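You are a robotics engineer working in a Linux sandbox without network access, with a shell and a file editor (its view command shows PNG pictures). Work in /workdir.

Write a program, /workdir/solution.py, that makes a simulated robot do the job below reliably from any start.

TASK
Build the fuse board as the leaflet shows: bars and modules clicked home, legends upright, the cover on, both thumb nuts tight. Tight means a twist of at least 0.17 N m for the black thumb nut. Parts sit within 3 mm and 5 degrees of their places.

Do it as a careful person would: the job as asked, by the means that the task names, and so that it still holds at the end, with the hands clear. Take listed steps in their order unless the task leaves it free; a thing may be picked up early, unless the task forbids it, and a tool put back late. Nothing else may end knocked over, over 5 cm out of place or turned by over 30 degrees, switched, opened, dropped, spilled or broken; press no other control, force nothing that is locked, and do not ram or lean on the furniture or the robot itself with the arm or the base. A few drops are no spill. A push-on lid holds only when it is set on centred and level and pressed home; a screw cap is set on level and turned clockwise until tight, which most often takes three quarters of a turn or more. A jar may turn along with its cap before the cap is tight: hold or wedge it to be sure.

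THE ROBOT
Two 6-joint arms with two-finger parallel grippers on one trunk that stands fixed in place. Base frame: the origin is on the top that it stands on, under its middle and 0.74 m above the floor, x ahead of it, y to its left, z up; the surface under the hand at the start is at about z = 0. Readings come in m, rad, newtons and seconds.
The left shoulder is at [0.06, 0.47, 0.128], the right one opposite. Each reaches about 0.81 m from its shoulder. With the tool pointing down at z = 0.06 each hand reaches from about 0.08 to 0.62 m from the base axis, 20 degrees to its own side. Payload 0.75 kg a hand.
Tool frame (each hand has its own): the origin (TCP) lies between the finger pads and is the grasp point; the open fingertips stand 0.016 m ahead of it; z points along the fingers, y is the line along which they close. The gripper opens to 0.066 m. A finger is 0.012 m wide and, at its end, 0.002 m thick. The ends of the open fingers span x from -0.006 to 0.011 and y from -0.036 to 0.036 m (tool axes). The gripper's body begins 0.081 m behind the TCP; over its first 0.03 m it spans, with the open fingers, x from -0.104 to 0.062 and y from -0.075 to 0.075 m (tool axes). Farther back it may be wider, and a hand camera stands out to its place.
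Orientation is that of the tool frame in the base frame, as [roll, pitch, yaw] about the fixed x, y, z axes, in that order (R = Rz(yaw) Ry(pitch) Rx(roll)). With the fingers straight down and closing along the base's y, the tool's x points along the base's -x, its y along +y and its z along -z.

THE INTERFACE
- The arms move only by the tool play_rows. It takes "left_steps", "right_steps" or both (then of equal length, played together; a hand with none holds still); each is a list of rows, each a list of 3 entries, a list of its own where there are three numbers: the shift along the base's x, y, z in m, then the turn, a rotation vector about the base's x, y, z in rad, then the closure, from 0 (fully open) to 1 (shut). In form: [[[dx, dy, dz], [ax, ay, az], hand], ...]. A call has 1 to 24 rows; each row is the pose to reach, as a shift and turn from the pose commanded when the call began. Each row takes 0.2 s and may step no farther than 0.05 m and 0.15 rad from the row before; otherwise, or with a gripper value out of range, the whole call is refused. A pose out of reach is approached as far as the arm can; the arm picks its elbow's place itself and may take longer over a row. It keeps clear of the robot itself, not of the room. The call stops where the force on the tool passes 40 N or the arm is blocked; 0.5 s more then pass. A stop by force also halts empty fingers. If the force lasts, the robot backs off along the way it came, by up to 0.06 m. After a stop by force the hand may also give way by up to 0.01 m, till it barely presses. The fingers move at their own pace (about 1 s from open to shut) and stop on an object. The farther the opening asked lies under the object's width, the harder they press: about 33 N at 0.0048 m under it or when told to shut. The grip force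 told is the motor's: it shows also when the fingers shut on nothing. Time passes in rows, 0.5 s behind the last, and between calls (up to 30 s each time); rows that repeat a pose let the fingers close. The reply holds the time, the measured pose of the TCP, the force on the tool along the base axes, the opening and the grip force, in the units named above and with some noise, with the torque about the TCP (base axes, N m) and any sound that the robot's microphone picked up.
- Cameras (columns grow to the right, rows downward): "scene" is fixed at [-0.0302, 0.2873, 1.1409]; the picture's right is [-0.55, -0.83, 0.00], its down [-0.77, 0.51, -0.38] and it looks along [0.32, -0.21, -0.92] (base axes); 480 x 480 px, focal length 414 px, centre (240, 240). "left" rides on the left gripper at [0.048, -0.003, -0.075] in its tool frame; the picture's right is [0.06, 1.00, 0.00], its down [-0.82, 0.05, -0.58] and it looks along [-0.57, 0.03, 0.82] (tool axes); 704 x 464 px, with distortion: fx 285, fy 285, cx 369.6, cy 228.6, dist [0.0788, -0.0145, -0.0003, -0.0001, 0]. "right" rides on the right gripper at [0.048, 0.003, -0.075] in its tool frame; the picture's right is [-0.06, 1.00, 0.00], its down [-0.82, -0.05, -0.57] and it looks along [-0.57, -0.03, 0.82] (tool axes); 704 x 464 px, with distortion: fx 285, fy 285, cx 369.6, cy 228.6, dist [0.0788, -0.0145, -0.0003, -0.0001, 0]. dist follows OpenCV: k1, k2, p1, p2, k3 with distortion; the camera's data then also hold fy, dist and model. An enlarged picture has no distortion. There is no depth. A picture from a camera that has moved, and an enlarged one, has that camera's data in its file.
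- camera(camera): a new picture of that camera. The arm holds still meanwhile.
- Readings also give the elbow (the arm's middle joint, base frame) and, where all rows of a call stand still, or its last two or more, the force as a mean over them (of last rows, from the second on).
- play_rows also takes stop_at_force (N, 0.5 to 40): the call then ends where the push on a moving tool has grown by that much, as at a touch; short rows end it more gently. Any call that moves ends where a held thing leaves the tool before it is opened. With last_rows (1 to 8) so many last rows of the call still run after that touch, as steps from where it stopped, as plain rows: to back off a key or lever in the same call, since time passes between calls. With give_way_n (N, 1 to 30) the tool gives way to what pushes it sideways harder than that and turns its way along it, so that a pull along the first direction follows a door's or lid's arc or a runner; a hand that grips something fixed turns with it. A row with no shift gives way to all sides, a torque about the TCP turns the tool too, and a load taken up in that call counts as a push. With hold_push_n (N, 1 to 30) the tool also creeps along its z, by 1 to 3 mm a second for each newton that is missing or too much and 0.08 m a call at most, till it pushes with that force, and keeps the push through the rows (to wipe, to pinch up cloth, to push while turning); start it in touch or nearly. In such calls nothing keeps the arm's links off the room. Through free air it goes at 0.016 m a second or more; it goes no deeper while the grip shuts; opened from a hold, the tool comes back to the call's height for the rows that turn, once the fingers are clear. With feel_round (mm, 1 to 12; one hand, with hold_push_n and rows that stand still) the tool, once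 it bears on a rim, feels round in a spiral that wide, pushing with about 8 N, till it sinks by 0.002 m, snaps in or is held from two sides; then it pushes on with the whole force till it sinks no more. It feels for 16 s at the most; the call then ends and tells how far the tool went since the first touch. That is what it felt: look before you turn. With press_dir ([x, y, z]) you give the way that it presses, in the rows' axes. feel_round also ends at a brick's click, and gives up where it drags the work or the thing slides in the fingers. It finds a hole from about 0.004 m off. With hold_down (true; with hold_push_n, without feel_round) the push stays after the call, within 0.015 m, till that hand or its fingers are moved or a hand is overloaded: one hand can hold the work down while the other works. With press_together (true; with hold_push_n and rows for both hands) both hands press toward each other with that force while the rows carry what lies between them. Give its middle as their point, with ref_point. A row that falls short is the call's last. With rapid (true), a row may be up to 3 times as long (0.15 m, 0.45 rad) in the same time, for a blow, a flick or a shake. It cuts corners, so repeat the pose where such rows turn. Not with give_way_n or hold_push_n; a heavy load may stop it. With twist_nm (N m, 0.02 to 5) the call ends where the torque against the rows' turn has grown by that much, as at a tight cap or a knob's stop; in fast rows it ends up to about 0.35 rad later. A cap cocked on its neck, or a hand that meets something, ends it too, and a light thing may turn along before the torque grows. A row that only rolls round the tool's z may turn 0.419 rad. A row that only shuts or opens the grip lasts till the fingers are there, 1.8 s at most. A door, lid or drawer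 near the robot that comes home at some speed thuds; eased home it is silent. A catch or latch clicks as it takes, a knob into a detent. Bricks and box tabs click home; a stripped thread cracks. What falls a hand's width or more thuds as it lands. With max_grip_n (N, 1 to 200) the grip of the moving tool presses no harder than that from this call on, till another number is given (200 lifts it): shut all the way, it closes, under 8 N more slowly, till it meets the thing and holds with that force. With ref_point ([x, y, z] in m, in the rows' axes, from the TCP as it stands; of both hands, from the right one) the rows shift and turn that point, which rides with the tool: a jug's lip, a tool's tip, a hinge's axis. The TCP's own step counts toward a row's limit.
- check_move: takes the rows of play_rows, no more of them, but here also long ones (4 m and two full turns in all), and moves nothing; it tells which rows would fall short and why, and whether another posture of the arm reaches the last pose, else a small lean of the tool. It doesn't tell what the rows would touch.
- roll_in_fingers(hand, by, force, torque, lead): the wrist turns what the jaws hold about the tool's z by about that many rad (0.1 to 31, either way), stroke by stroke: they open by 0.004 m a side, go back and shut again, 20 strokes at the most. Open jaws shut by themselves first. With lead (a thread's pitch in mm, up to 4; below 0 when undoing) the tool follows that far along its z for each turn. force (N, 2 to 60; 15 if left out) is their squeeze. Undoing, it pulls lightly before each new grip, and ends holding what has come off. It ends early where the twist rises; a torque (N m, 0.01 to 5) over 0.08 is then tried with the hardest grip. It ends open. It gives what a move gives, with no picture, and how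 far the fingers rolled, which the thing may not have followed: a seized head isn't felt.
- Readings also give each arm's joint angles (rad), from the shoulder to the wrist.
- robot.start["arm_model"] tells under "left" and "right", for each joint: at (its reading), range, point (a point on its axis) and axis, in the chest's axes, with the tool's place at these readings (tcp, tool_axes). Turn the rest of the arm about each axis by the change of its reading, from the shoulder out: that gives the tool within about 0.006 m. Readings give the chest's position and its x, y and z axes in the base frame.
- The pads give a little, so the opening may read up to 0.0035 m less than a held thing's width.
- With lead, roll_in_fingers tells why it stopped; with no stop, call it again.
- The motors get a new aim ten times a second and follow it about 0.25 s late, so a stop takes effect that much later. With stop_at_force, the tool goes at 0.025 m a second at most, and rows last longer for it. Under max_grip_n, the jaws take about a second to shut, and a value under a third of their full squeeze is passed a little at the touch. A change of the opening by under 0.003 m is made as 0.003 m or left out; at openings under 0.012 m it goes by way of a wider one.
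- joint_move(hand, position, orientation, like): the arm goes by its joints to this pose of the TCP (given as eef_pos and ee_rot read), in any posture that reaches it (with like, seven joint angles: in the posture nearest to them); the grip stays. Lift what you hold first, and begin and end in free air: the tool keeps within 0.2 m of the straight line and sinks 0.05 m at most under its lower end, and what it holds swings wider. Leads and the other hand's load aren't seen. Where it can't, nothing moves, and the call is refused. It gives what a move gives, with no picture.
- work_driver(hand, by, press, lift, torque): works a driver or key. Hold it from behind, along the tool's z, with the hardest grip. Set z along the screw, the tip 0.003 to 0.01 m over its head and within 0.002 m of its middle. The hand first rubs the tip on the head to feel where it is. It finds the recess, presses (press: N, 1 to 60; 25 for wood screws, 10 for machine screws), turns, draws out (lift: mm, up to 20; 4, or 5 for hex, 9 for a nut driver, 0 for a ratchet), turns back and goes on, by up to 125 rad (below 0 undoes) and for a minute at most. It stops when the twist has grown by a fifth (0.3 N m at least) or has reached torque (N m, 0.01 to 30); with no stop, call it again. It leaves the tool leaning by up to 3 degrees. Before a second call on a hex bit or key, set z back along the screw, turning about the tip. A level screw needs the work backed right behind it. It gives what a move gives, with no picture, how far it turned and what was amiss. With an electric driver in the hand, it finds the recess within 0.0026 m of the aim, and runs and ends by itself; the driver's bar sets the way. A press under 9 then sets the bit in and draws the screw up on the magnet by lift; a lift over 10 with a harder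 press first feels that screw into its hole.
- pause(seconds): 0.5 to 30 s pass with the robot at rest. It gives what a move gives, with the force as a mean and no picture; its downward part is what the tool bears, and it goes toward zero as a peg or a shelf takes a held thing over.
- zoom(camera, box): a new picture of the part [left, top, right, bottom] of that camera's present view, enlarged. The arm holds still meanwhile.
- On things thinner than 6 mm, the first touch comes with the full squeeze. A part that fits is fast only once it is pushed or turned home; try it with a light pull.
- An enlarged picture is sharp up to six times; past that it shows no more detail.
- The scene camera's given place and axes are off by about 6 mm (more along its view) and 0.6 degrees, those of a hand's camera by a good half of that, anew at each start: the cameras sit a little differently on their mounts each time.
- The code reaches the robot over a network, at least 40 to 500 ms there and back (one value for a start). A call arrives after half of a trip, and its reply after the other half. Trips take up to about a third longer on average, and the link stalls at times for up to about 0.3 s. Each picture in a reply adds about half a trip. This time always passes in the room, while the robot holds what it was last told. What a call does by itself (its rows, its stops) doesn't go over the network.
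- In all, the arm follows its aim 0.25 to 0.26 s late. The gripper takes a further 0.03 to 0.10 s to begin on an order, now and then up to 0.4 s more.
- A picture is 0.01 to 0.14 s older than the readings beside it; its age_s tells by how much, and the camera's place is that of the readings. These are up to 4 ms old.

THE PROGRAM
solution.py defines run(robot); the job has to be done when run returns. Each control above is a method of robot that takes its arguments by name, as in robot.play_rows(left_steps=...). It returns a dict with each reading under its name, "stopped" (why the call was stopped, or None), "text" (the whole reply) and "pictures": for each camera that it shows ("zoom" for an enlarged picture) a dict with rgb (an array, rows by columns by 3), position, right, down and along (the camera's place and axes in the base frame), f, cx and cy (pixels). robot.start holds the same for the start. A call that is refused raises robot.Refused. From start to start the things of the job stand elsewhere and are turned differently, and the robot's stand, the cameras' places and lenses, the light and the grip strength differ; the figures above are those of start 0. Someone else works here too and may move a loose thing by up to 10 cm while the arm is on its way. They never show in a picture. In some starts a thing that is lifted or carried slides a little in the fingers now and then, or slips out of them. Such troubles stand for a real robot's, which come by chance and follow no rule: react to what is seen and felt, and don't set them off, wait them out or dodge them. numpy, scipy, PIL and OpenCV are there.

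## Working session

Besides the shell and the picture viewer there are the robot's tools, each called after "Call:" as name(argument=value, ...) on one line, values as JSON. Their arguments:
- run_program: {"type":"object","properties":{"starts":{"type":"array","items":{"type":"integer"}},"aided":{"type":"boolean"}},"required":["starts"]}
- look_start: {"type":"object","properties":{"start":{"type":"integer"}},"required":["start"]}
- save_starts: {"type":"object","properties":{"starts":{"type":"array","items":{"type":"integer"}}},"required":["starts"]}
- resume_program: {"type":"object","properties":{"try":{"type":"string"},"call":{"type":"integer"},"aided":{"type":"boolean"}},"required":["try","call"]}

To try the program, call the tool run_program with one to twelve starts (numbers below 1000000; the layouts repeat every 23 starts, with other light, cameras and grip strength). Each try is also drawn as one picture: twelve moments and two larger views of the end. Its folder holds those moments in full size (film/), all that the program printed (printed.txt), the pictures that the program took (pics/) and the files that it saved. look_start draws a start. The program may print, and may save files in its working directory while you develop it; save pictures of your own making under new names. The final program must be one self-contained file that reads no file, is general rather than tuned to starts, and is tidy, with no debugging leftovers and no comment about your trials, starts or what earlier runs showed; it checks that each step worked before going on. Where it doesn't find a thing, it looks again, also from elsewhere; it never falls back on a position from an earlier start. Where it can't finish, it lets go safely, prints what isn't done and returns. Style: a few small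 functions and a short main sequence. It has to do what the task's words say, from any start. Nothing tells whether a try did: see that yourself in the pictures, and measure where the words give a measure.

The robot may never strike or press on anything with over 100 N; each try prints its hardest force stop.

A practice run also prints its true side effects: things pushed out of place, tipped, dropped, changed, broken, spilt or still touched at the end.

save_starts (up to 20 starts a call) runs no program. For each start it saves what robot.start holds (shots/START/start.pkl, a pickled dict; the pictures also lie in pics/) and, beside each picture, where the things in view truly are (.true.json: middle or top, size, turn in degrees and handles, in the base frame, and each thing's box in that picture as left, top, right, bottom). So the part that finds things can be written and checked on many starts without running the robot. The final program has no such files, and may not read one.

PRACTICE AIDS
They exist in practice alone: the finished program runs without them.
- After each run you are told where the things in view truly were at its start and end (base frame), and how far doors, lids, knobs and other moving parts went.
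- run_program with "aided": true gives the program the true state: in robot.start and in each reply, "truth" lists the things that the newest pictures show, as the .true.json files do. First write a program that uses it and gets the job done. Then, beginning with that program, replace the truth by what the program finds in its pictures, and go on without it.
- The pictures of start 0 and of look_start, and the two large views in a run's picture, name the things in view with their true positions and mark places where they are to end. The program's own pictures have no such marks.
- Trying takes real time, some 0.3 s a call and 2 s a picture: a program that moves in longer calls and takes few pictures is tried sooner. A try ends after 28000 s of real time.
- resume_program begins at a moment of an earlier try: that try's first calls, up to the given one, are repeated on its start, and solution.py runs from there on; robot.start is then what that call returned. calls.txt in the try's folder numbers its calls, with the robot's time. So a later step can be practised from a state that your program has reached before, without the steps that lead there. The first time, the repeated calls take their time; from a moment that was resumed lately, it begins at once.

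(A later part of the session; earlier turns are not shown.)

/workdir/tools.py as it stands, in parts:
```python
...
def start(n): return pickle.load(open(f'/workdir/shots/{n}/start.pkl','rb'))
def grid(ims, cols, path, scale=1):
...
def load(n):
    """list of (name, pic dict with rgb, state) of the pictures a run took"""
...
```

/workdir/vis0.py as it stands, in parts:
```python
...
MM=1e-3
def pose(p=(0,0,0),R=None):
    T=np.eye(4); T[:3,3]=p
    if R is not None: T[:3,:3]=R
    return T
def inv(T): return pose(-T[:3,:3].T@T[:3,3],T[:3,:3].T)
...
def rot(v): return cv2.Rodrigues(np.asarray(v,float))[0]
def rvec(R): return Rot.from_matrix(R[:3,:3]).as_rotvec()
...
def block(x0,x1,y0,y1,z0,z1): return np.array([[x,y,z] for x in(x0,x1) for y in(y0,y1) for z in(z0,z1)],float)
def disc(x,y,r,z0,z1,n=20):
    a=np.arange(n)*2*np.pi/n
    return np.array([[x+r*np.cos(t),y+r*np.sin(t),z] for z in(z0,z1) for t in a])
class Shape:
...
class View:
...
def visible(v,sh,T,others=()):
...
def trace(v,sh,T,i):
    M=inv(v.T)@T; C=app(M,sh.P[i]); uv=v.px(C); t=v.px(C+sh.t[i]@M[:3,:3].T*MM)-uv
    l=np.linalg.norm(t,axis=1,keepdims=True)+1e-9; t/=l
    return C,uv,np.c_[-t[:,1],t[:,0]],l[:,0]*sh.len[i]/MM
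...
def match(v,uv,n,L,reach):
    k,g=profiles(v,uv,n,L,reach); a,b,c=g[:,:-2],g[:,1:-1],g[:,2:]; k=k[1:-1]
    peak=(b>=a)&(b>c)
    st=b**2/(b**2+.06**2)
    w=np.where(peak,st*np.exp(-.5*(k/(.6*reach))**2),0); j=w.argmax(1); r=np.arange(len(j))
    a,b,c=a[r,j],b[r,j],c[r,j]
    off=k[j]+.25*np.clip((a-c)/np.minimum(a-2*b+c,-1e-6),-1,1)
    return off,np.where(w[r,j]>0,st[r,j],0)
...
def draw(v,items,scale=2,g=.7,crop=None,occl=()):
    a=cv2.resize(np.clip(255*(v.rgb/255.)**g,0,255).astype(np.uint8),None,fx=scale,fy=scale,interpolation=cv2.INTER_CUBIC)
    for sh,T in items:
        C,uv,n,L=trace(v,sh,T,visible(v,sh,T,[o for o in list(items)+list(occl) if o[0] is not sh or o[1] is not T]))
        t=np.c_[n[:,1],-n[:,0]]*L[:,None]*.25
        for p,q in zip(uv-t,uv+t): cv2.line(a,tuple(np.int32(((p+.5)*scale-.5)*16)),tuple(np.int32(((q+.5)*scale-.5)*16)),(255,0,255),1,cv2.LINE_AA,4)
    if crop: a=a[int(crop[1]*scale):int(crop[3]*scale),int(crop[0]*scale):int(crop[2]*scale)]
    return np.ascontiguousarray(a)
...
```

View /workdir/v/a.png

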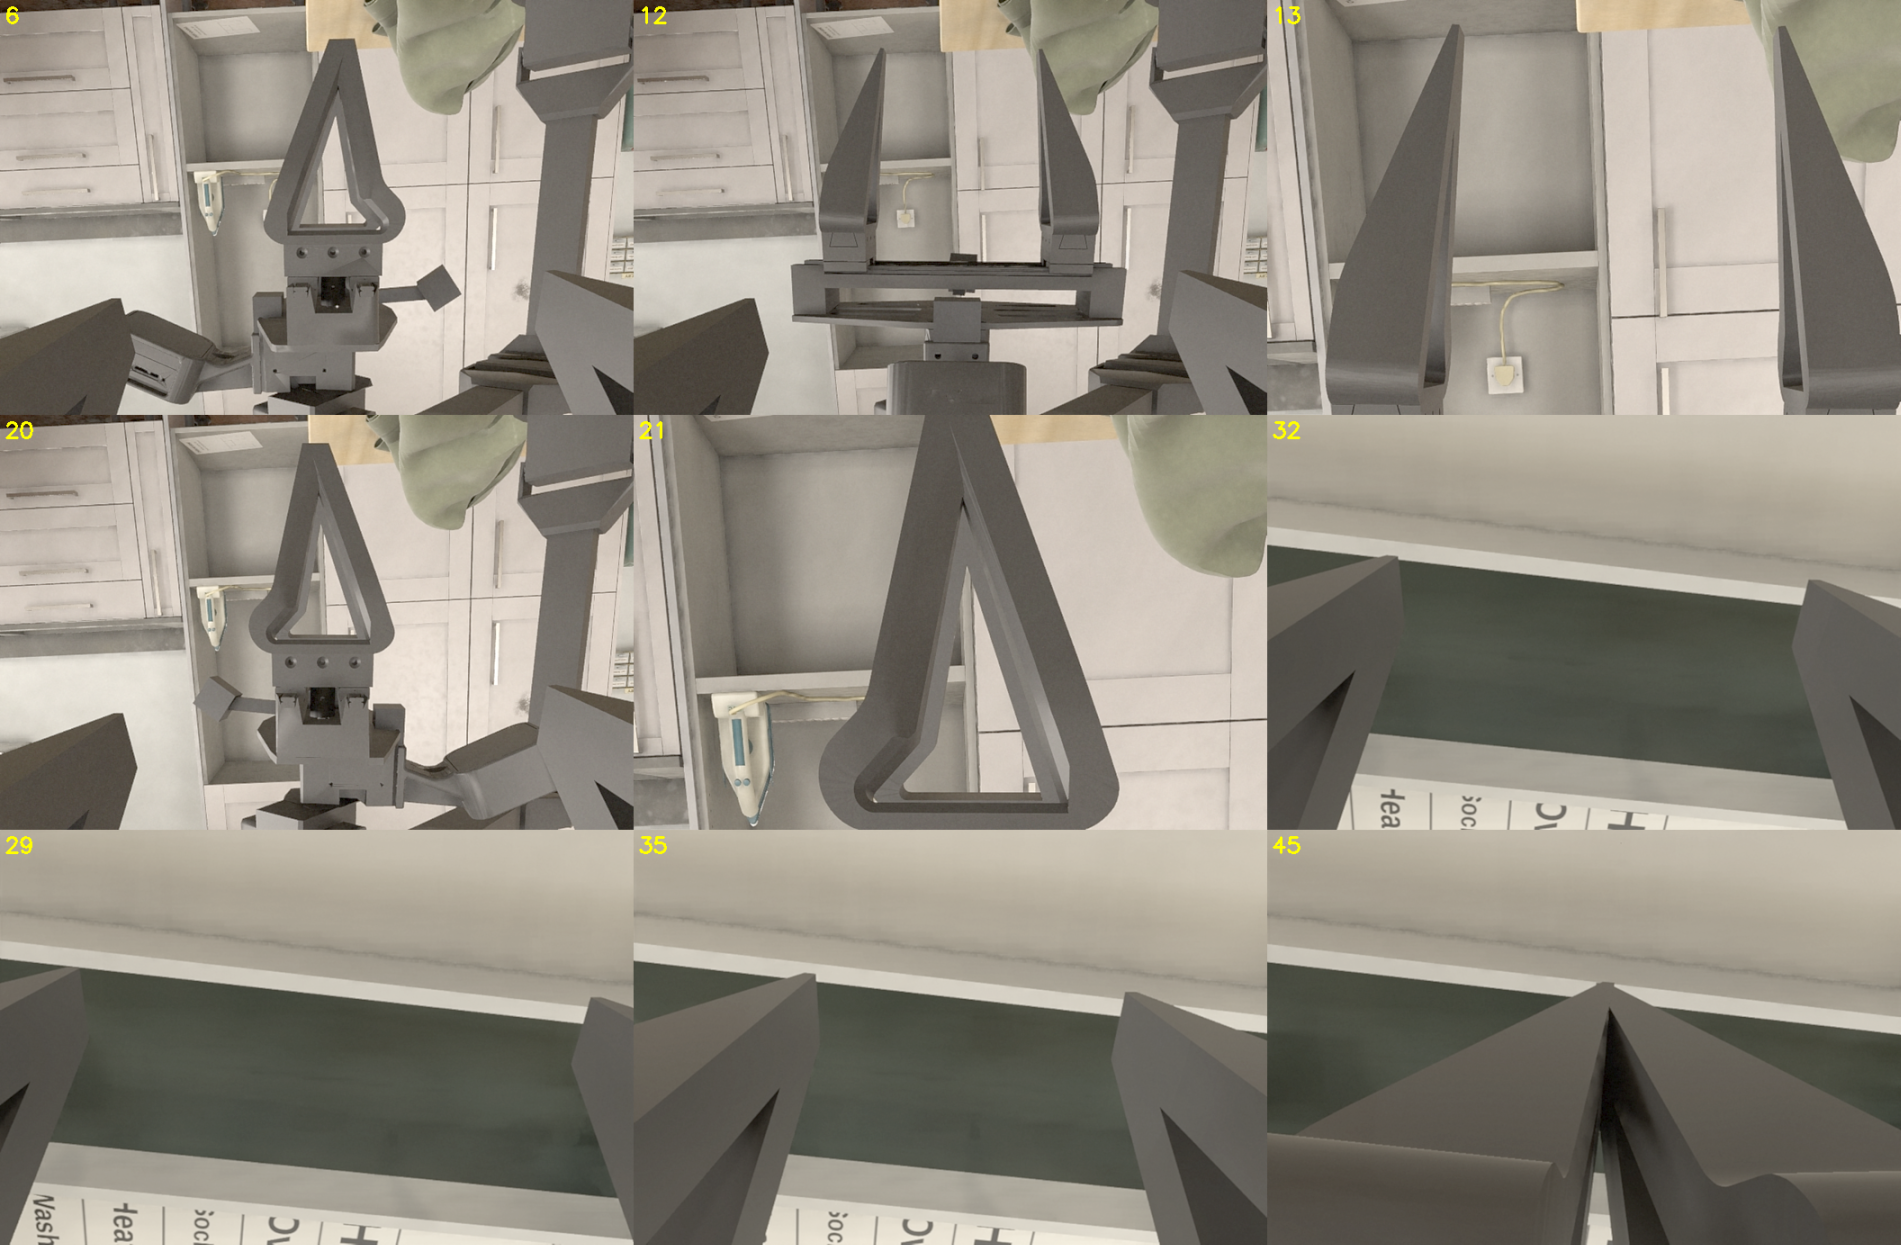

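View /workdir/v/b.png

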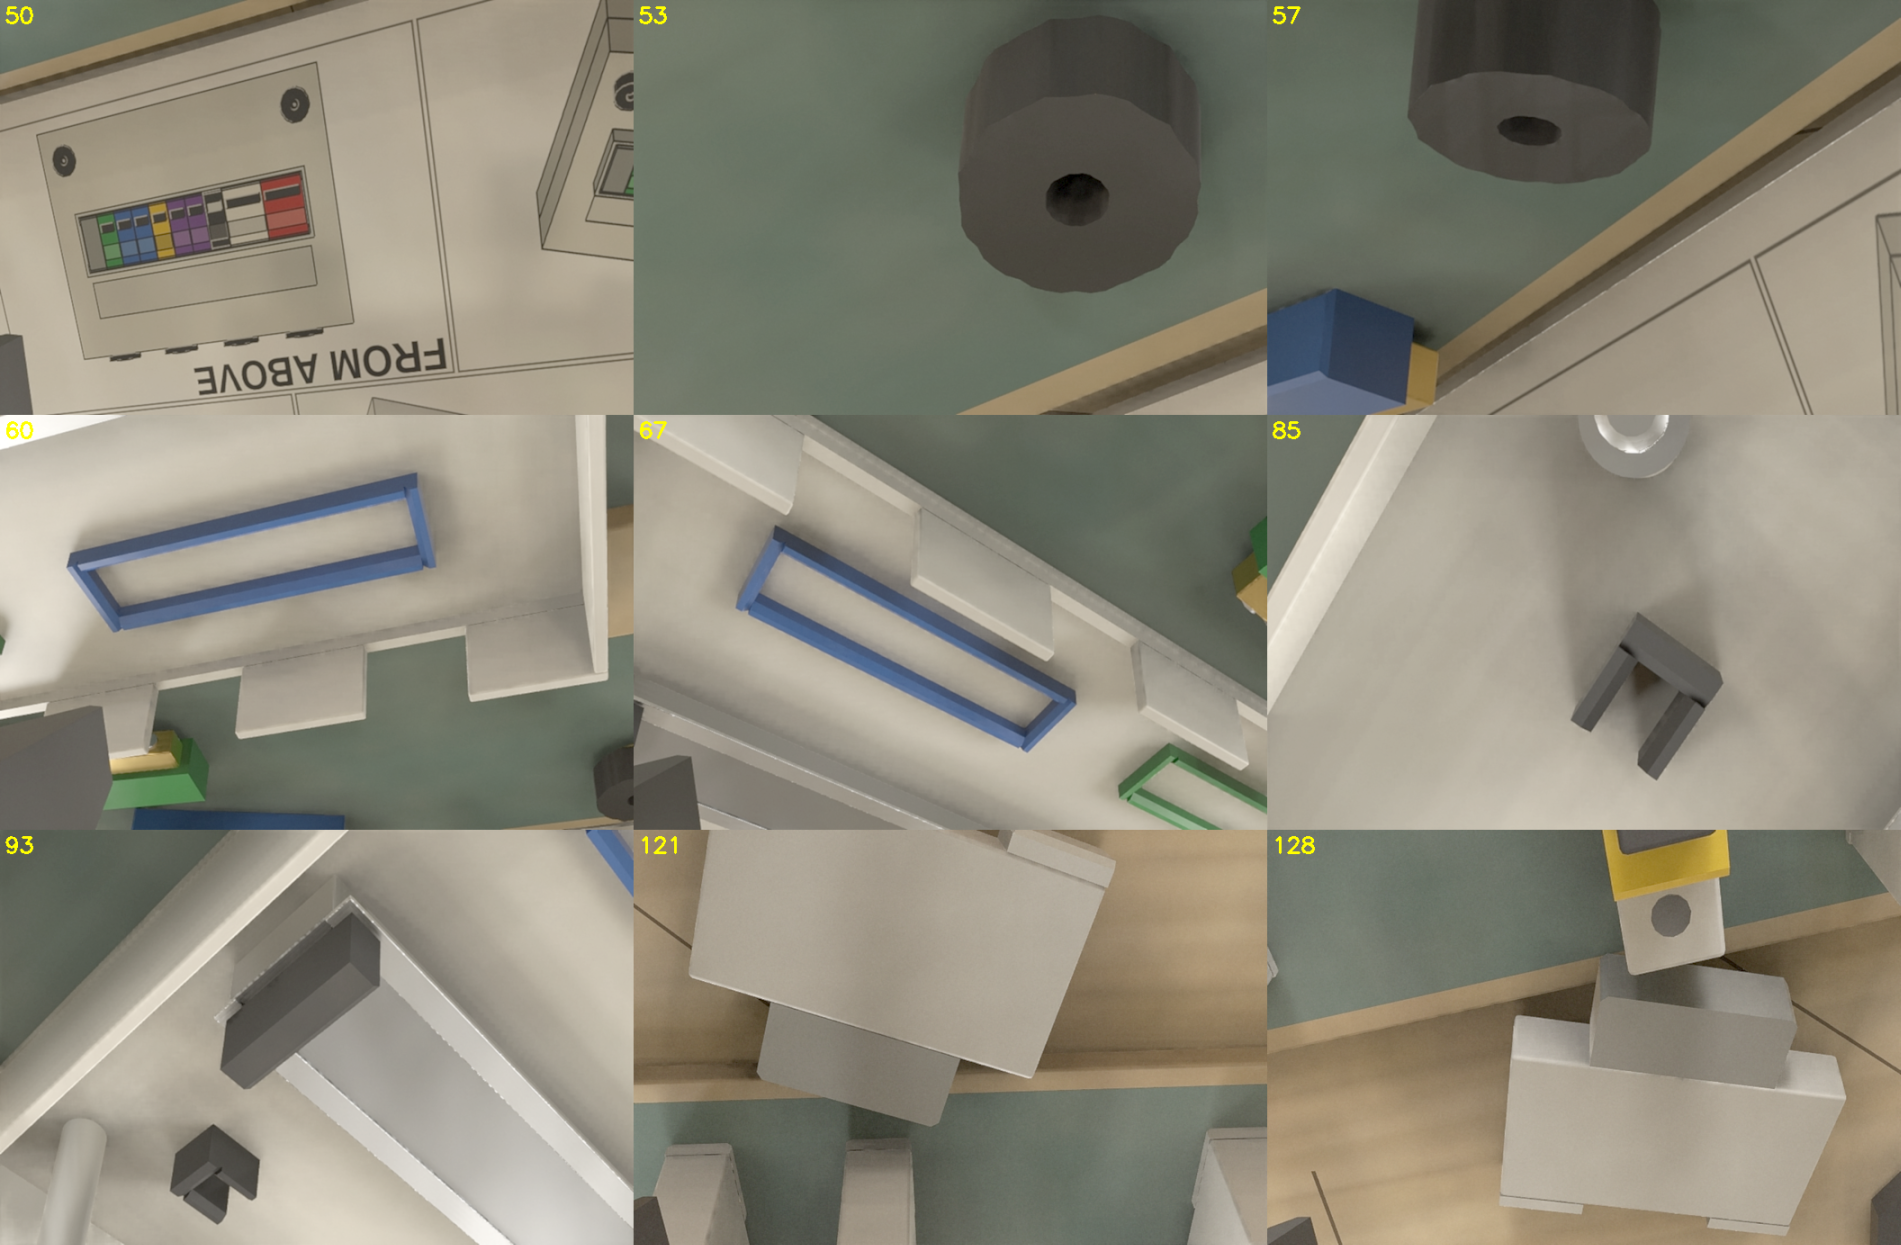

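```bash
cd /workdir; cat > models0.py <<'E'
from vis0 import *
def prism(axis,poly,a,b):
    P=np.array([[t,*p] for t in(a,b) for p in poly],float)
    return P[:,{0:[0,1,2],1:[1,0,2],2:[1,2,0]}[axis]]
def m(v,x=1,y=1): return np.asarray(v,float)*[x,y,1]
PAR=dict(
 H=30,t=3,fl=3,bx=135,by=95,s1=30,s2=90,sw=13,sz=9,
 kx=59,ky=62,ka=41,kb=10,kh=5,kia=38.5,kib=7.5,
 ry=3,rw=17.5,ri=12.5,rz=14,rx=121,rd=8,e0=110,e1=118,ew=17,eh=11,ec=3,
 cy=-52,c0=81,c1=94,c2=91,cw=7,ci=3.5,ch=10,px=114,py=-72,pr=5,pz=70,tr=3,tz=84,
 jx=145,jy=105,jl=35,jw=9,jh=10,
 mx0=-455,mx1=455,my0=-115,my1=215,mb=5,
 f0=6,f1=6,ft=2,fm0=23,fm1=18,fmt=24,fz=16,fo=0,fs=0,
 vx=135,vy=95,vz=35,vwy=3,vwa=109,vwb=23,voa=112,vob=26,vh=47,vr=4,
 ma=8.9,Ma=17.9,mb_=41,mf=17.7,mz0=4,mz1=50,mz2=68,mn=22.5,mna=8.6,Mna=17.6,ml0=-15,ml1=-7,mla=6,Mla=15,
 ga=17,gb=6,gh=25,gc=12.5,gg=1.8,gz=4,
 ba=38,bb=7,bh=15,bc=1.2,bsa=35,bsb=4,bsh=23,
 ua=90,uy0=-12.5,uy1=-6.5,uh=24,ut=18,ut0=81,uw=3,uz=12,uy2=12.5,
 nr=12,nh=14,ni=3)
class NS:
    def __init__(s,d): s.__dict__.update(d)
def box(p):
    o=[(block(-p.bx,p.bx,-p.by,p.by,0,p.fl),'w'),(block(-p.bx,p.bx,-p.by,-p.by+p.t,p.fl,p.H),'w'),(block(-p.bx,p.bx,p.by-p.t,p.by,p.fl,p.sz),'w'),
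       (block(-p.s1+p.sw,p.s1-p.sw,p.by-p.t,p.by,p.sz,p.H),'w'),
       (block(-p.rx,p.rx,p.ry-p.ri,p.ry+p.ri,p.fl,p.rd),'s')]
    for s in(1,-1):
        o+=[(m(block(p.bx-p.t,p.bx,-p.by+p.t,p.by-p.t,p.fl,p.H),s),'w'),(m(block(p.s1+p.sw,p.s2-p.sw,p.by-p.t,p.by,p.sz,p.H),s),'w'),(m(block(p.s2+p.sw,p.bx,p.by-p.t,p.by,p.sz,p.H),s),'w'),
            (m(block(-p.rx,p.rx,p.ri,p.rw,p.rz-1,p.rz),1,s)+[0,p.ry,0],'r'),
            (m(prism(1,[(p.e0,p.rz),(p.e1,p.rz),(p.e1,p.rz+p.eh),(p.e0+p.ec,p.rz+p.eh),(p.e0,p.rz+p.eh-p.ec)],p.ry-p.ew,p.ry+p.ew),s),'k'),
            (m(block(p.c2,p.c1,p.cy-p.cw,p.cy+p.cw,p.fl,p.fl+p.ch),s),'k'),
            (disc(s*p.px,p.py,p.pr,p.fl,p.pz),'p'),(disc(s*p.px,p.py,p.tr,p.pz,p.tz),'s')]
        for u in(1,-1):
            o+=[(m(block(p.c0,p.c2,p.ci,p.cw,p.fl,p.fl+p.ch),s,u)+[0,p.cy,0],'k'),
                (m(prism(0,[(p.kib,p.fl),(p.kb,p.fl),(p.kb,p.fl+p.kh),(p.kib,p.fl+p.kh-2)],-p.ka,p.ka),1,u)+[s*p.kx,p.ky,0],'g'),
                (m(prism(1,[(p.kia,p.fl),(p.ka,p.fl),(p.ka,p.fl+p.kh),(p.kia,p.fl+p.kh-2)],-p.kb,p.kb),u)+[s*p.kx,p.ky,0],'g'),
                (m(block(p.jx-p.jl,p.jx,p.jy-p.jw,p.jy,0,p.jh),s,u),'j'),(m(block(p.jx-p.jw,p.jx,p.jy-p.jl,p.jy-p.jw,0,p.jh),s,u),'j')]
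    return o
def mat(p): return [(block(p.mx0,p.mx1,p.my0,p.my1,-9,-.5),'j'),(block(p.mx0+p.mb,p.mx1-p.mb,p.my0+p.mb,p.my1-p.mb,-.5,0),'m')]
def finger(p,w=66):
    def sec(a,b,z,t,o=0): return [[x,y,z] for x in(-a,b) for y in(o,t)]
    f=np.array(sec(p.f0,p.f1,p.fz,p.ft+p.fo,p.fo)+sec(p.fm0,p.fm1,-40,p.fmt,p.fs))
    return [(m(f+[0,w/2,0],1,s),'f') for s in(1,-1)]
def fingermask(w=66):
    f=np.array([[x,y,z] for a,b,z,t in((7.5,7.5,17.5,3.5),(25,20,-40,26)) for x in(-a,b) for y in(-1.5,t)])
    return Shape([(m(g+[0,w/2,0],1,s),'f') for s in(1,-1) for g in(f,block(-28,28,-1.5,27,-80,-40))])
def cover(p):
    o=[]
    for s in(1,-1):
        o+=[(m(block(p.vwa,p.vx,-p.vy,p.vy,0,p.vz),s),'w'),(block(-p.vwa,p.vwa,p.vwy+s*p.vwb,s*p.vy,0,p.vz),'w'),
            (m(block(p.vwa,p.voa,p.vwy-p.vob,p.vwy+p.vob,p.vz,p.vh),s),'w'),(block(-p.vwa,p.vwa,p.vwy+s*p.vwb,p.vwy+s*p.vob,p.vz,p.vh),'w'),
            (disc(s*p.px,p.py,p.vr,p.vz,p.vz+.05),'k')]
    return o
def module(p,wide=False,lever=True):
    a,n,l=(p.Ma,p.Mna,p.Mla) if wide else (p.ma,p.mna,p.mla)
    o=[(block(-a,a,-p.mb_,p.mb_,p.mz0,p.mz1),'w'),(block(-a,a,p.mf,p.mb_,0,p.mz0),'w'),(block(-a,a,-p.mb_,-p.mf,0,p.mz0),'w'),(block(-n,n,-p.mn,p.mn,p.mz1,p.mz2),'c')]
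    return o+[(block(-l,l,p.ml0,p.ml1,p.mz2,76),'k')]*lever
def grommet(p): return [(block(-p.ga,p.ga,p.gg,p.gb,0,p.gh),'k'),(block(-p.ga,p.ga,-p.gb,-p.gg,0,p.gh),'k'),(block(-p.gc,p.gc,-p.gg,p.gg,p.gz,p.gh),'k')]
def bar(p): return [(np.vstack([block(-p.ba,p.ba,-p.bb,p.bb,p.bc,p.bh),block(-p.ba+p.bc,p.ba-p.bc,-p.bb+p.bc,p.bb-p.bc,0,p.bc)]),'c'),(block(-p.bsa,p.bsa,-p.bsb,p.bsb,p.bh,p.bsh),'y')]
def busbar(p): return [(block(-p.ua,p.ua,p.uy0,p.uy1,0,p.uh),'o')]+[(block(-p.ut0+i*p.ut-p.uw,-p.ut0+i*p.ut+p.uw,p.uy1,p.uy2,p.uz,p.uz+1.5),'u') for i in range(10)]
def nut(p): return [(disc(0,0,p.nr,0,p.nh),'k'),(disc(0,0,p.ni,p.nh,p.nh+.05),'h')]
KIND=dict(box=box,mat=mat,finger=finger,cover=cover,module=module,wide=lambda p:module(p,True),blank=lambda p:module(p,False,False),grommet=grommet,bar=bar,busbar=busbar,nut=nut)
for _w in (52.8,39.6,26.4,13.2): KIND['finger%d'%_w]=lambda p,w=_w:finger(p,w)
def shapes(par,step=3): return {k:Shape(f(NS(par)),step if k!='mat' else 10) for k,f in KIND.items()}
def dparams(par,kind,sh,free):
    E=sh.E; k,a,b,t=E[:,12].astype(int),E[:,13].astype(int),E[:,14].astype(int),E[:,15:16]
    base=[np.asarray(v,float) for v,c in KIND[kind](NS(par))]; off=np.cumsum([0]+[len(v) for v in base])[k]; V0=np.vstack(base); out={}
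    for j,name in enumerate(free):
        q=dict(par); q[name]+=1; dV=(np.vstack([v for v,c in KIND[kind](NS(q))])-V0)*MM
        if np.abs(dV).max()>0: out[j]=dV[off+a]*(1-t)+dV[off+b]*t
    return out
def bundle(par,stations,objs,free,reaches,camprior=(.01,.05),pprior=1.0):
    """stations: list of (views, [object index], mask) ; objs: list of [kind,T,free?]; reach in mm-ish px scaled by zoom"""
    for reach in reaches:
        S=shapes(par); DP={k:dparams(par,k,S[k],free) for k in set(o[0] for o in objs)}
        nc,no,npar=len(stations)*6,len(objs)*6,len(free); rows=[]
        for si,(views,use,mask) in enumerate(stations):
            for v in views:
                for oi in use:
                    kind,T=objs[oi][:2]; sh=S[kind]
                    i=visible(v,sh,T,[(S[objs[j][0]],objs[j][1]) for j in use if j!=oi]+([(mask[0],v.T@mask[1])] if mask else []))
                    if len(i)<3: continue
                    C,uv,n,L=trace(v,sh,T,i); rr=reach*(v.f/285)**.7; off,w=match(v,uv,n,L,rr); w=w*np.minimum(L/6,1)
                    g=np.c_[n,-(n*C[:,:2]).sum(1)/C[:,2]]*v.f/C[:,2:]; go=g@(inv(v.T)@T)[:3,:3]
                    J=np.c_[-g,-np.cross(C,g),go,np.cross(sh.P[i],go)]; cols=list(range(si*6,si*6+6))+list(range(nc+oi*6,nc+oi*6+6))
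                    for j,d in DP[kind].items(): J=np.c_[J,(d[i]*go).sum(1)]; cols.append(nc+no+j)
                    rows.append((J,np.array(cols),off,w,rr))
        d=np.zeros(nc+no+npar)
        pr=np.r_[np.tile([camprior[0]]*3+[camprior[1]]*3,len(stations)),np.concatenate([o[2] for o in objs]),[pprior]*npar]**-2.
        for _ in range(4):
            A=np.diag(pr); b=np.zeros(len(d)); ss=sw=0
            for J,c,off,w,rr in rows:
                r=off-J@d[c]; W=w/(1+(r/(rr*.25))**2)**2; A[np.ix_(c,c)]+=J.T@(J*W[:,None]); b[c]+=J.T@(W*off); ss+=(W*r*r).sum(); sw+=W.sum()
            d=np.linalg.solve(A,b)
        for si,(views,use,mask) in enumerate(stations):
            for v in views: v.T=v.T@pose(d[si*6:si*6+3],rot(d[si*6+3:si*6+6]))
        for oi,o in enumerate(objs): o[1]=o[1]@pose(d[nc+oi*6:nc+oi*6+3],rot(d[nc+oi*6+3:nc+oi*6+6]))
        for j,name in enumerate(free): par[name]+=d[nc+no+j]
        print('reach',reach,'rms %.3f weight %.0f'%(np.sqrt(ss/sw),sw))
    sd=np.sqrt(np.diag(np.linalg.inv(A)))[nc+no:]
    print(' '.join('%s=%.2f(%.2f)'%(n,par[n],s) for n,s in zip(free,sd)))
FIX=[1e-7]*6; FREE=[.005]*3+[.05]*3; FLAT=[.005,.005,1e-7,1e-7,1e-7,.05]
def tool(st,h): return pose(st[h+'_eef_pos'],Rot.from_euler('xyz',st[h+'_ee_rot']).as_matrix())
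E
cat > t2.py <<'E'
from tools import *; from models0 import *
# nominal mount
for h in('left','right'):
    M=[inv(tool(start(n),h))@View(start(n)['pictures'][h]).T for n in range(23)]
    print(h,np.mean([m[:3,3] for m in M],0)*1000,np.std([m[:3,3] for m in M],0)*1000,Rot.from_matrix([m[:3,:3] for m in M]).mean().as_rotvec(),np.std([rvec(m) for m in M],0))
par=dict(PAR); st=[]; objs=[['finger',np.eye(4),FIX]]
for n in range(23):
    for h in('left','right'):
        s=start(n); v=View(s['pictures'][h]); v.T=inv(tool(s,h))@v.T; v.T0=v.T.copy(); v.ok[300:]=0; v.ok[:,:130]=0; v.ok[:,610:]=0; st.append(([v],[0],None))
S=shapes(par)
grid([draw(st[i][0][0],[(S['finger'],np.eye(4))],2,.5,(130,130,610,310)) for i in range(6)],2,'v/a.png')
E
python3 t2.py
```

```text
left [ 48.23126218  -2.8224304  -73.92146779] [0.64576697 0.54958723 0.16362747] [-0.49013779 -0.46116038  1.45946873] [0.00094185 0.00107824 0.0011461 ]
right [ 48.23292456   2.75022409 -75.13583748] [0.94702916 0.89363304 0.15741841] [-0.46919338 -0.49761729  1.57418539] [0.00099827 0.00120763 0.00088183]
```

View /workdir/v/a.png

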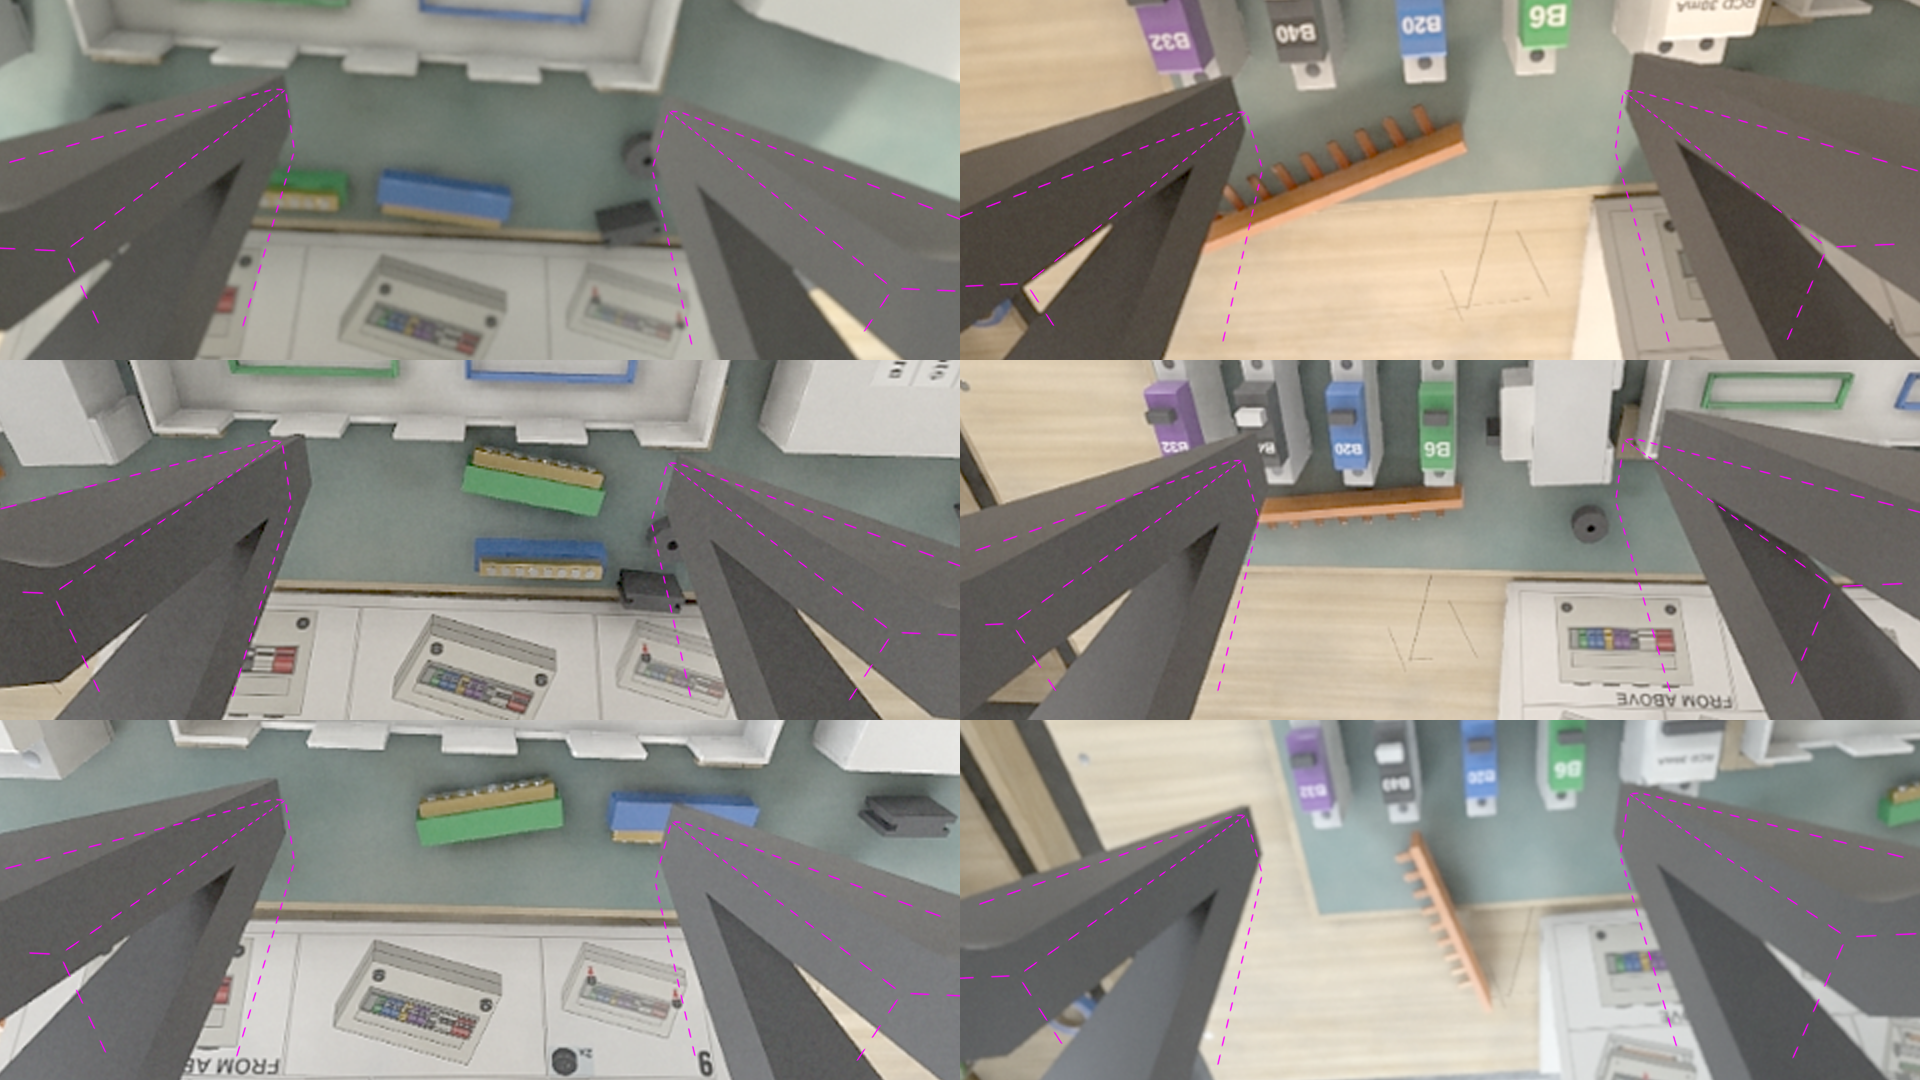

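```bash
cd /workdir; cat >> models0.py <<'E'
def edge_maps(v):
    sc=v.f/285; im=cv2.GaussianBlur(v.img,(0,0),sc*.8)
    gx,gy=cv2.Sobel(im,-1,1,0)/8*sc,cv2.Sobel(im,-1,0,1)/8*sc
    maps=[]
    for a in np.arange(8)*np.pi/8:
        p=np.linalg.norm(gx*np.cos(a)+gy*np.sin(a),axis=2); q=np.linalg.norm(-gx*np.sin(a)+gy*np.cos(a),axis=2)
        e=np.maximum(p-1.5*q,0)*v.ok; e=e/(e+.04)
        maps.append(cv2.GaussianBlur(e,(0,0),1.5*sc)-cv2.GaussianBlur(e,(0,0),8*sc))
    return np.array(maps)
def slide(v,sh,T,D):
    C,uv,n,L=trace(v,sh,T,visible(v,sh,T)); maps=edge_maps(v); o=np.round(np.arctan2(n[:,1],n[:,0])/np.pi*8).astype(int)%8
    u=np.round(v.px(C[None]+(D@v.T[:3,:3])[:,None])).astype(int); H,W=v.ok.shape
    S=maps[o,u[...,1].clip(0,H-1),u[...,0].clip(0,W-1)]@np.minimum(L,12)
    return D[S.argmax()]
def silhouette_only(sh):
    sh.smooth[:]=True; return sh
_shapes=shapes
def shapes(par,step=3):
    S=_shapes(par,step)
    for k in S:
        if k.startswith('finger'):
            S[k]=Shape(KIND[k](NS(par)),1); S[k].smooth[:]=True
    return S
E
cat > t2.py <<'E'
from tools import *; from models0 import *
par=dict(PAR); par.update(f0=3.5,f1=8.5,fm0=21,fm1=21,fs=1); st=[]; objs=[['finger',np.eye(4),FIX]]+[['finger%d'%w,np.eye(4),FIX] for w in (52.8,39.6,26.4)]
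S=shapes(par); g=np.arange(-10,10.1,1)*MM; G=np.array([[x,y,z] for x in g for y in g for z in g[::2]])
for n in range(23):
    for h in('left','right'):
        s=start(n); v=View(s['pictures'][h]); v.T=inv(tool(s,h))@v.T; v.T0=v.T.copy(); v.ok[330:]=0; v.ok[:,:150]=0; v.ok[:,590:]=0; st.append(([v],[0],None))
        v.T[:3,3]-=slide(v,S['finger'],np.eye(4),G)
def mean():
    D=np.array([np.r_[(s[0][0].T-s[0][0].T0)[:3,3]*1000,np.degrees(rvec(s[0][0].T@inv(s[0][0].T0)))] for s in st]); print(D.mean(0).round(2),D.std(0).round(2)); return D
mean()
bundle(par,st,objs,['f0','f1','fm0','fm1','fmt','fs','ft'],[8,6,4,3,3,2,2],(.003,.001),.3)
D=mean(); print(D[0::2].mean(0),D[1::2].mean(0)); S=shapes(par)
grid([draw(st[i][0][0],[(S['finger'],np.eye(4))],2,.5,(130,130,610,310)) for i in range(6)],2,'v/a.png')
pickle.dump(par,open('par.pkl','wb'))
E
python3 t2.py
```

```text
[-1.63  0.78  4.39  0.    0.    0.  ] [3.5  3.71 6.97 0.   0.   0.  ]
reach 8 rms 0.585 weight 2836
reach 6 rms 0.377 weight 3021
reach 4 rms 0.275 weight 2900
reach 3 rms 0.225 weight 2774
reach 3 rms 0.219 weight 2816
reach 2 rms 0.171 weight 2558
reach 2 rms 0.168 weight 2583
f0=4.36(0.17) f1=9.23(0.16) fm0=20.44(0.25) fm1=20.10(0.16) fmt=26.67(0.22) fs=3.50(0.14) ft=0.88(0.21)
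[-0.62  0.71  2.07  0.02 -0.   -0.01] [3.56 3.68 7.62 0.09 0.04 0.16]
[-1.32453963 -0.13368667  2.49570921  0.05333803 -0.00843019 -0.07920345] [ 0.07853576  1.5585655   1.63940242 -0.02188254  0.00813969  0.06164229]
```

View /workdir/v/a.png

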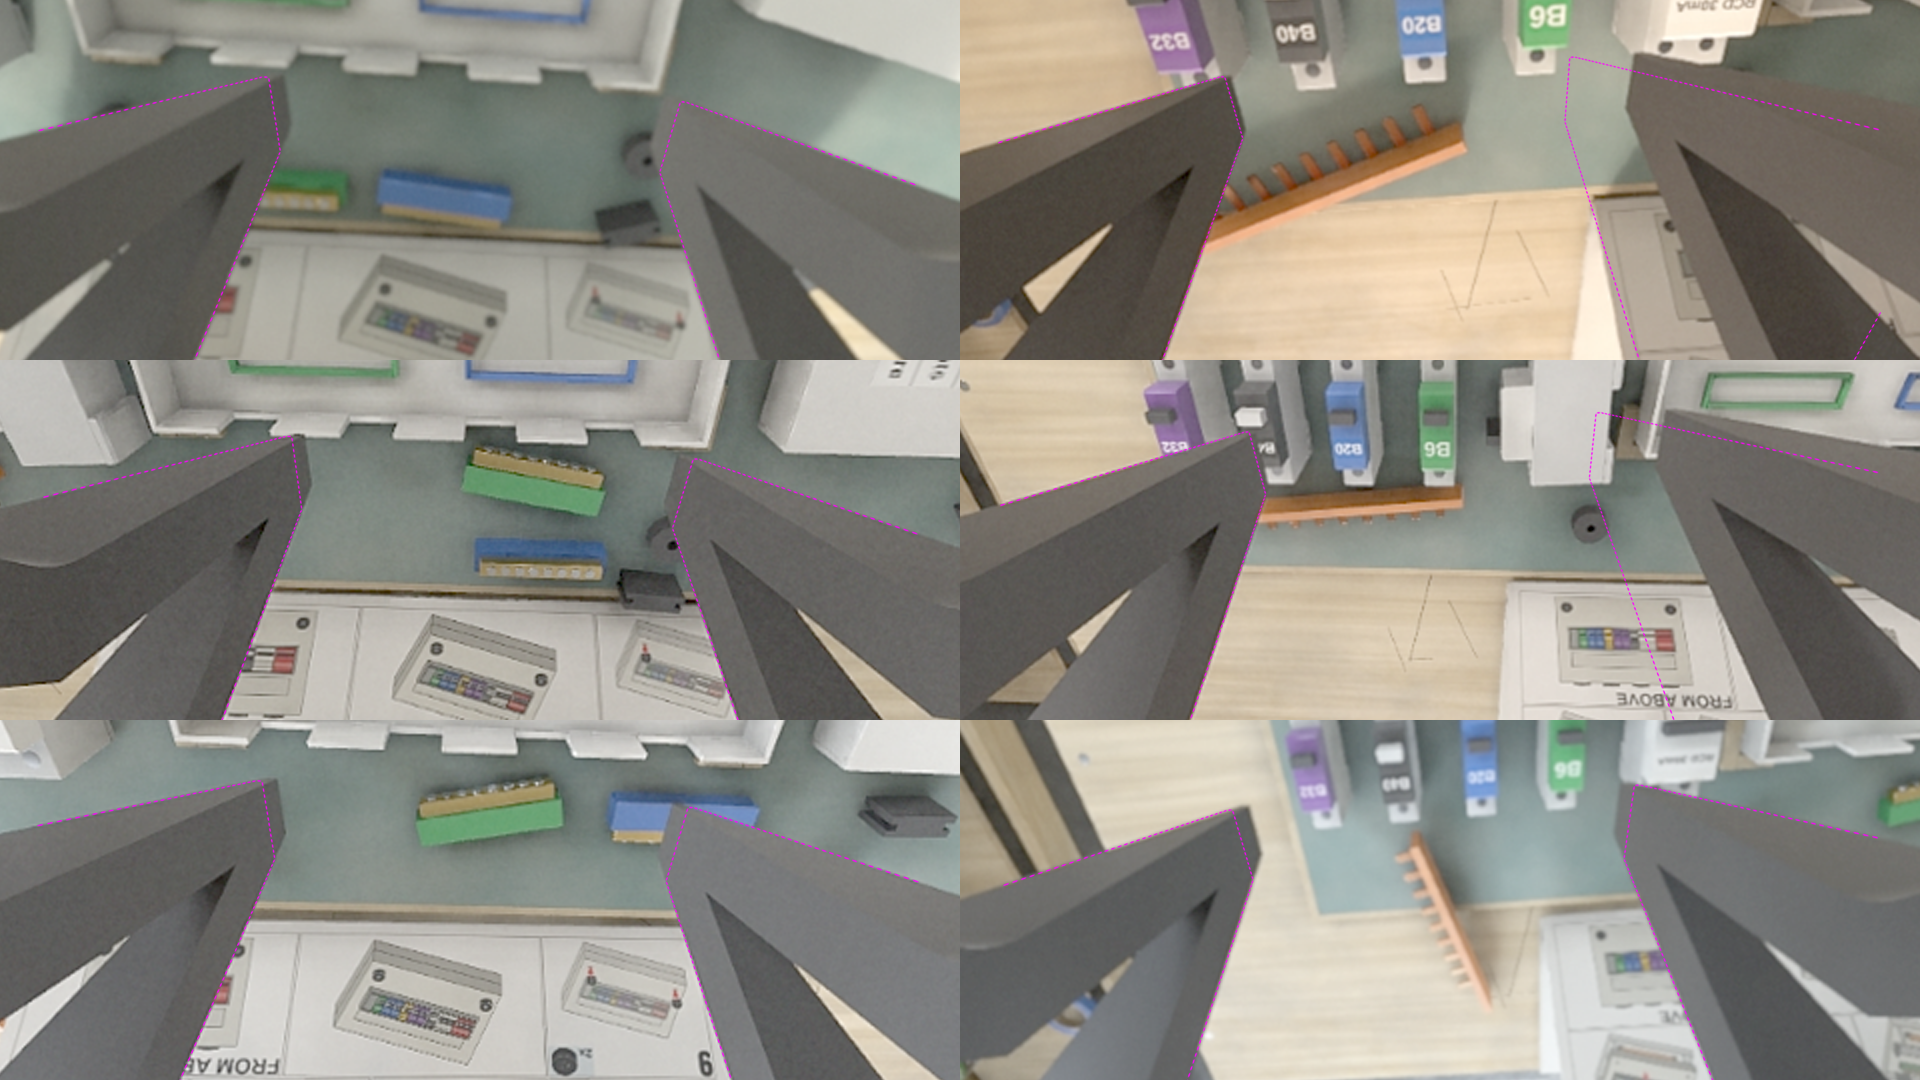

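```bash
cd /workdir; cat > t3.py <<'E'
from tools import *; from models0 import *
import models0
par=dict(PAR); par.update(f0=3.5,f1=8.5,fm0=21,fm1=20,fs=4,fmt=26.5,ft=1.5); objs=[['finger',np.eye(4),FIX]]+[['finger%d'%w,np.eye(4),FIX] for w in (52.8,39.6,26.4)]
S=shapes(par); g=np.arange(-10,10.1,.7)*MM; G=np.array([[x,y,z] for x in g for y in g for z in g[::2]])
D=load(7); i0=[d['id'] for d in D].index(29)
st=[]
for k in range(4):
    vs=[]
    for d in D[i0-1+2*k:i0+1+2*k]:
        v=View(d); v.T=inv(tool(d['state'],'left'))@v.T; v.T0=v.T.copy(); vs.append(v)
        if d['kind']!='zoom': v.ok[330:]=0; v.ok[:,:150+35*k]=0; v.ok[:,590-35*k:]=0
    if k==0: d0=slide(vs[0],S['finger'],np.eye(4),G); print(d0); T=vs[0].T.copy(); T[:3,3]-=d0
    for v in vs: v.T=T.copy()
    st.append((vs,[k],None))
bundle(par,st,objs,['fm0','fm1','fmt','fs','ft'],[8,6,4,3,3,2,2,1.5,1.5],(.003,.0005),.5)
for s in st: v=s[0][0]; print(np.r_[(v.T-v.T0)[:3,3]*1000,np.degrees(rvec(v.T@inv(v.T0)))].round(2))
S=shapes(par)
grid([draw(st[i][0][j],[(S[objs[i][0]],np.eye(4))],1,.5) for i in (0,3) for j in (0,1)],2,'v/a.png')
E
python3 t3.py
```

```text
[ 0.0026  0.0019 -0.003 ]
reach 8 rms 0.933 weight 616
reach 6 rms 0.772 weight 623
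reach 4 rms 0.572 weight 607
reach 3 rms 0.647 weight 261
reach 3 rms 0.631 weight 326
reach 2 rms 0.425 weight 359
reach 2 rms 0.417 weight 403
reach 1.5 rms 0.329 weight 190
reach 1.5 rms 0.299 weight 219
fm0=19.23(0.40) fm1=18.54(0.18) fmt=26.87(0.44) fs=5.08(0.18) ft=-0.53(0.17)
[-1.71 -1.91 -1.46  0.01 -0.01 -0.12]
[-1.92 -1.96 -0.82  0.02  0.02 -0.18]
[-1.92 -1.66 -1.66 -0.07  0.08 -0.19]
[-1.1  -1.97 -3.69 -0.1   0.05 -0.14]
```

View /workdir/v/a.png

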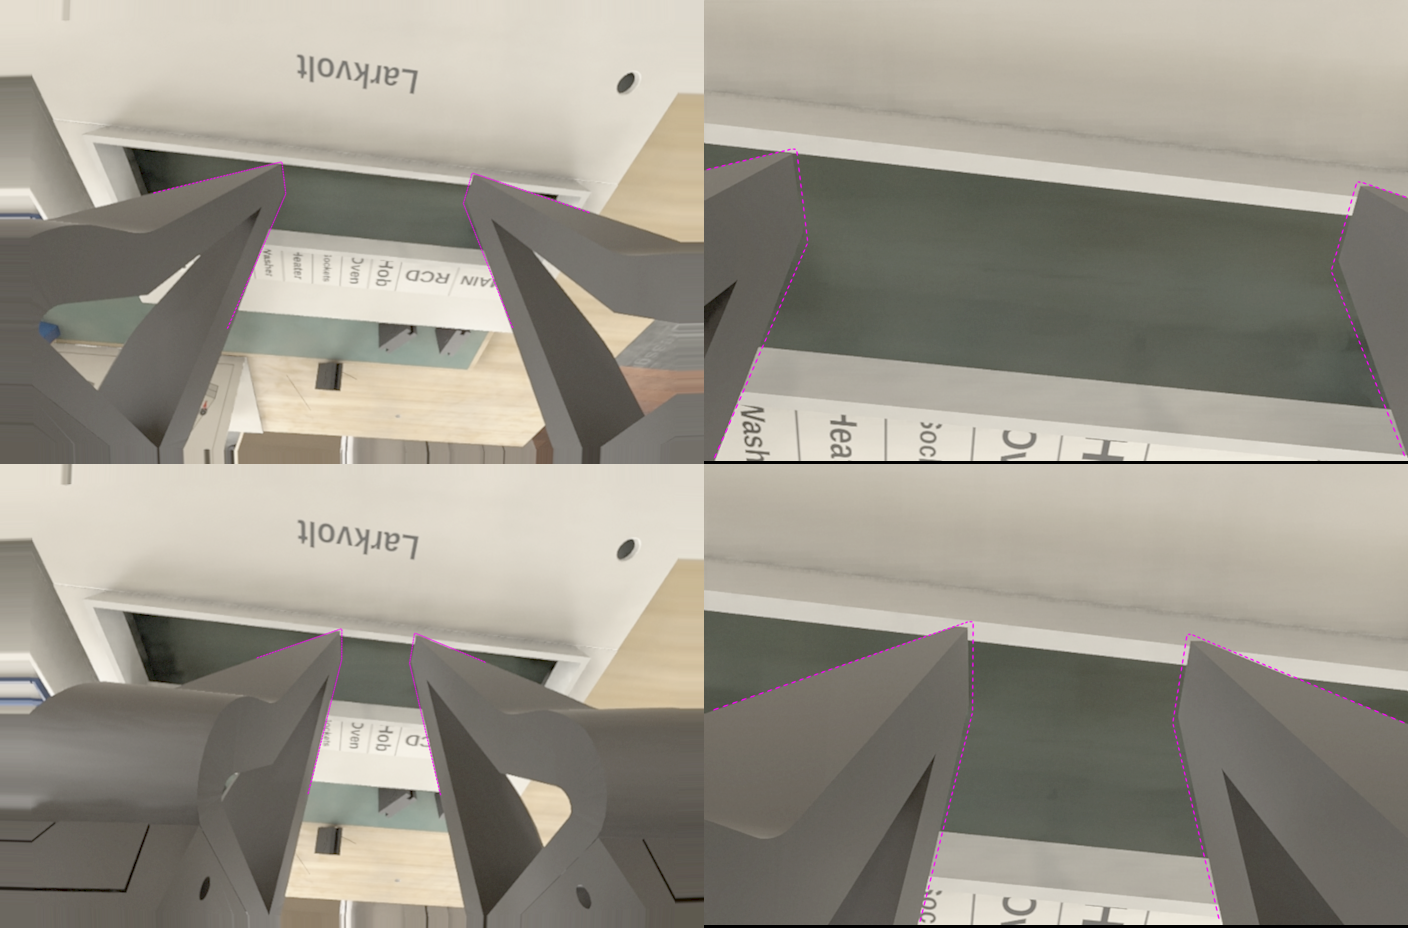

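```bash
cd /workdir; cat > t4.py <<'E'
from tools import *; from models0 import *
D=load(7)
for i,d in enumerate(D):
    if d['kind']=='zoom' and D[i-1]['kind']!='zoom' and i%3==1:
        a,b=View(D[i-1]),View(d); s=b.f/a.f
        H,W=b.ok.shape; X,Y=np.meshgrid(np.arange(W),np.arange(H))
        w=cv2.remap(a.img[...,1],((X-b.c[0])/s+a.c[0]).astype('f'),((Y-b.c[1])/s+a.c[1]).astype('f'),cv2.INTER_CUBIC)
        t=cv2.GaussianBlur(b.img[...,1],(0,0),s*.8)
        M=np.eye(2,3,dtype='f'); c,M=cv2.findTransformECC(t,w,M,cv2.MOTION_AFFINE,(3,100,1e-6),None,1)
        cen=np.array([W/2,H/2,1]); print(d['id'],round(s,2),round(c,4),'shift raw px',((M@cen-cen[:2])/s).round(2),'lin',((M[:,:2]-np.eye(2))*1000).round(1).ravel(), np.abs(a.T-b.T).max().round(5))
E
python3 t4.py
```

```text
6 2.39 0.9853 shift raw px [0.04 0.02] lin [0.2 0.1 0.8 0.5] 0.00012
20 2.39 0.9739 shift raw px [0.   0.03] lin [0.7 0.1 0.7 1.3] 0.0
29 2.95 0.9943 shift raw px [0.19 0.16] lin [ 0.9 -0.8  0.1 -6.4] 0.0001
39 2.95 0.9878 shift raw px [0.04 0.21] lin [ 0.6  1.6  0.5 -6.1] 3e-05
50 4.08 0.9609 shift raw px [0.08 0.14] lin [ 0.6 -1.5 -0.1 -2.1] 0.00017
60 3.22 0.9876 shift raw px [0.22 0.47] lin [ 0.3 -2.5 -0.1  1.2] 0.00061
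71 3.24 0.9677 shift raw px [ 0.36 -0.1 ] lin [ 1.9  0.3  0.1 -0.3] 0.00031
81 4.64 0.9432 shift raw px [ 0.59 -0.09] lin [-2.4  1.7  0.3  4.5] 0.00071
93 4.28 0.9818 shift raw px [-0.05  0.02] lin [-2.7 -0.6 -6.3 -3.6] 0.00012
107 3.76 0.9678 shift raw px [-0.04  0.16] lin [3.3 1.7 1.2 1.2] 0.00022
117 4.71 0.9563 shift raw px [0.11 0.2 ] lin [ 8.  -2.  -0.3 -4.6] 0.00021
128 3.44 0.9425 shift raw px [ 0.12 -0.04] lin [ 1.3 -0.  -0.2  1.3] 0.00012
138 2.69 0.9946 shift raw px [0.16 0.14] lin [1.3 0.1 0.3 1.9] 0.0001
```

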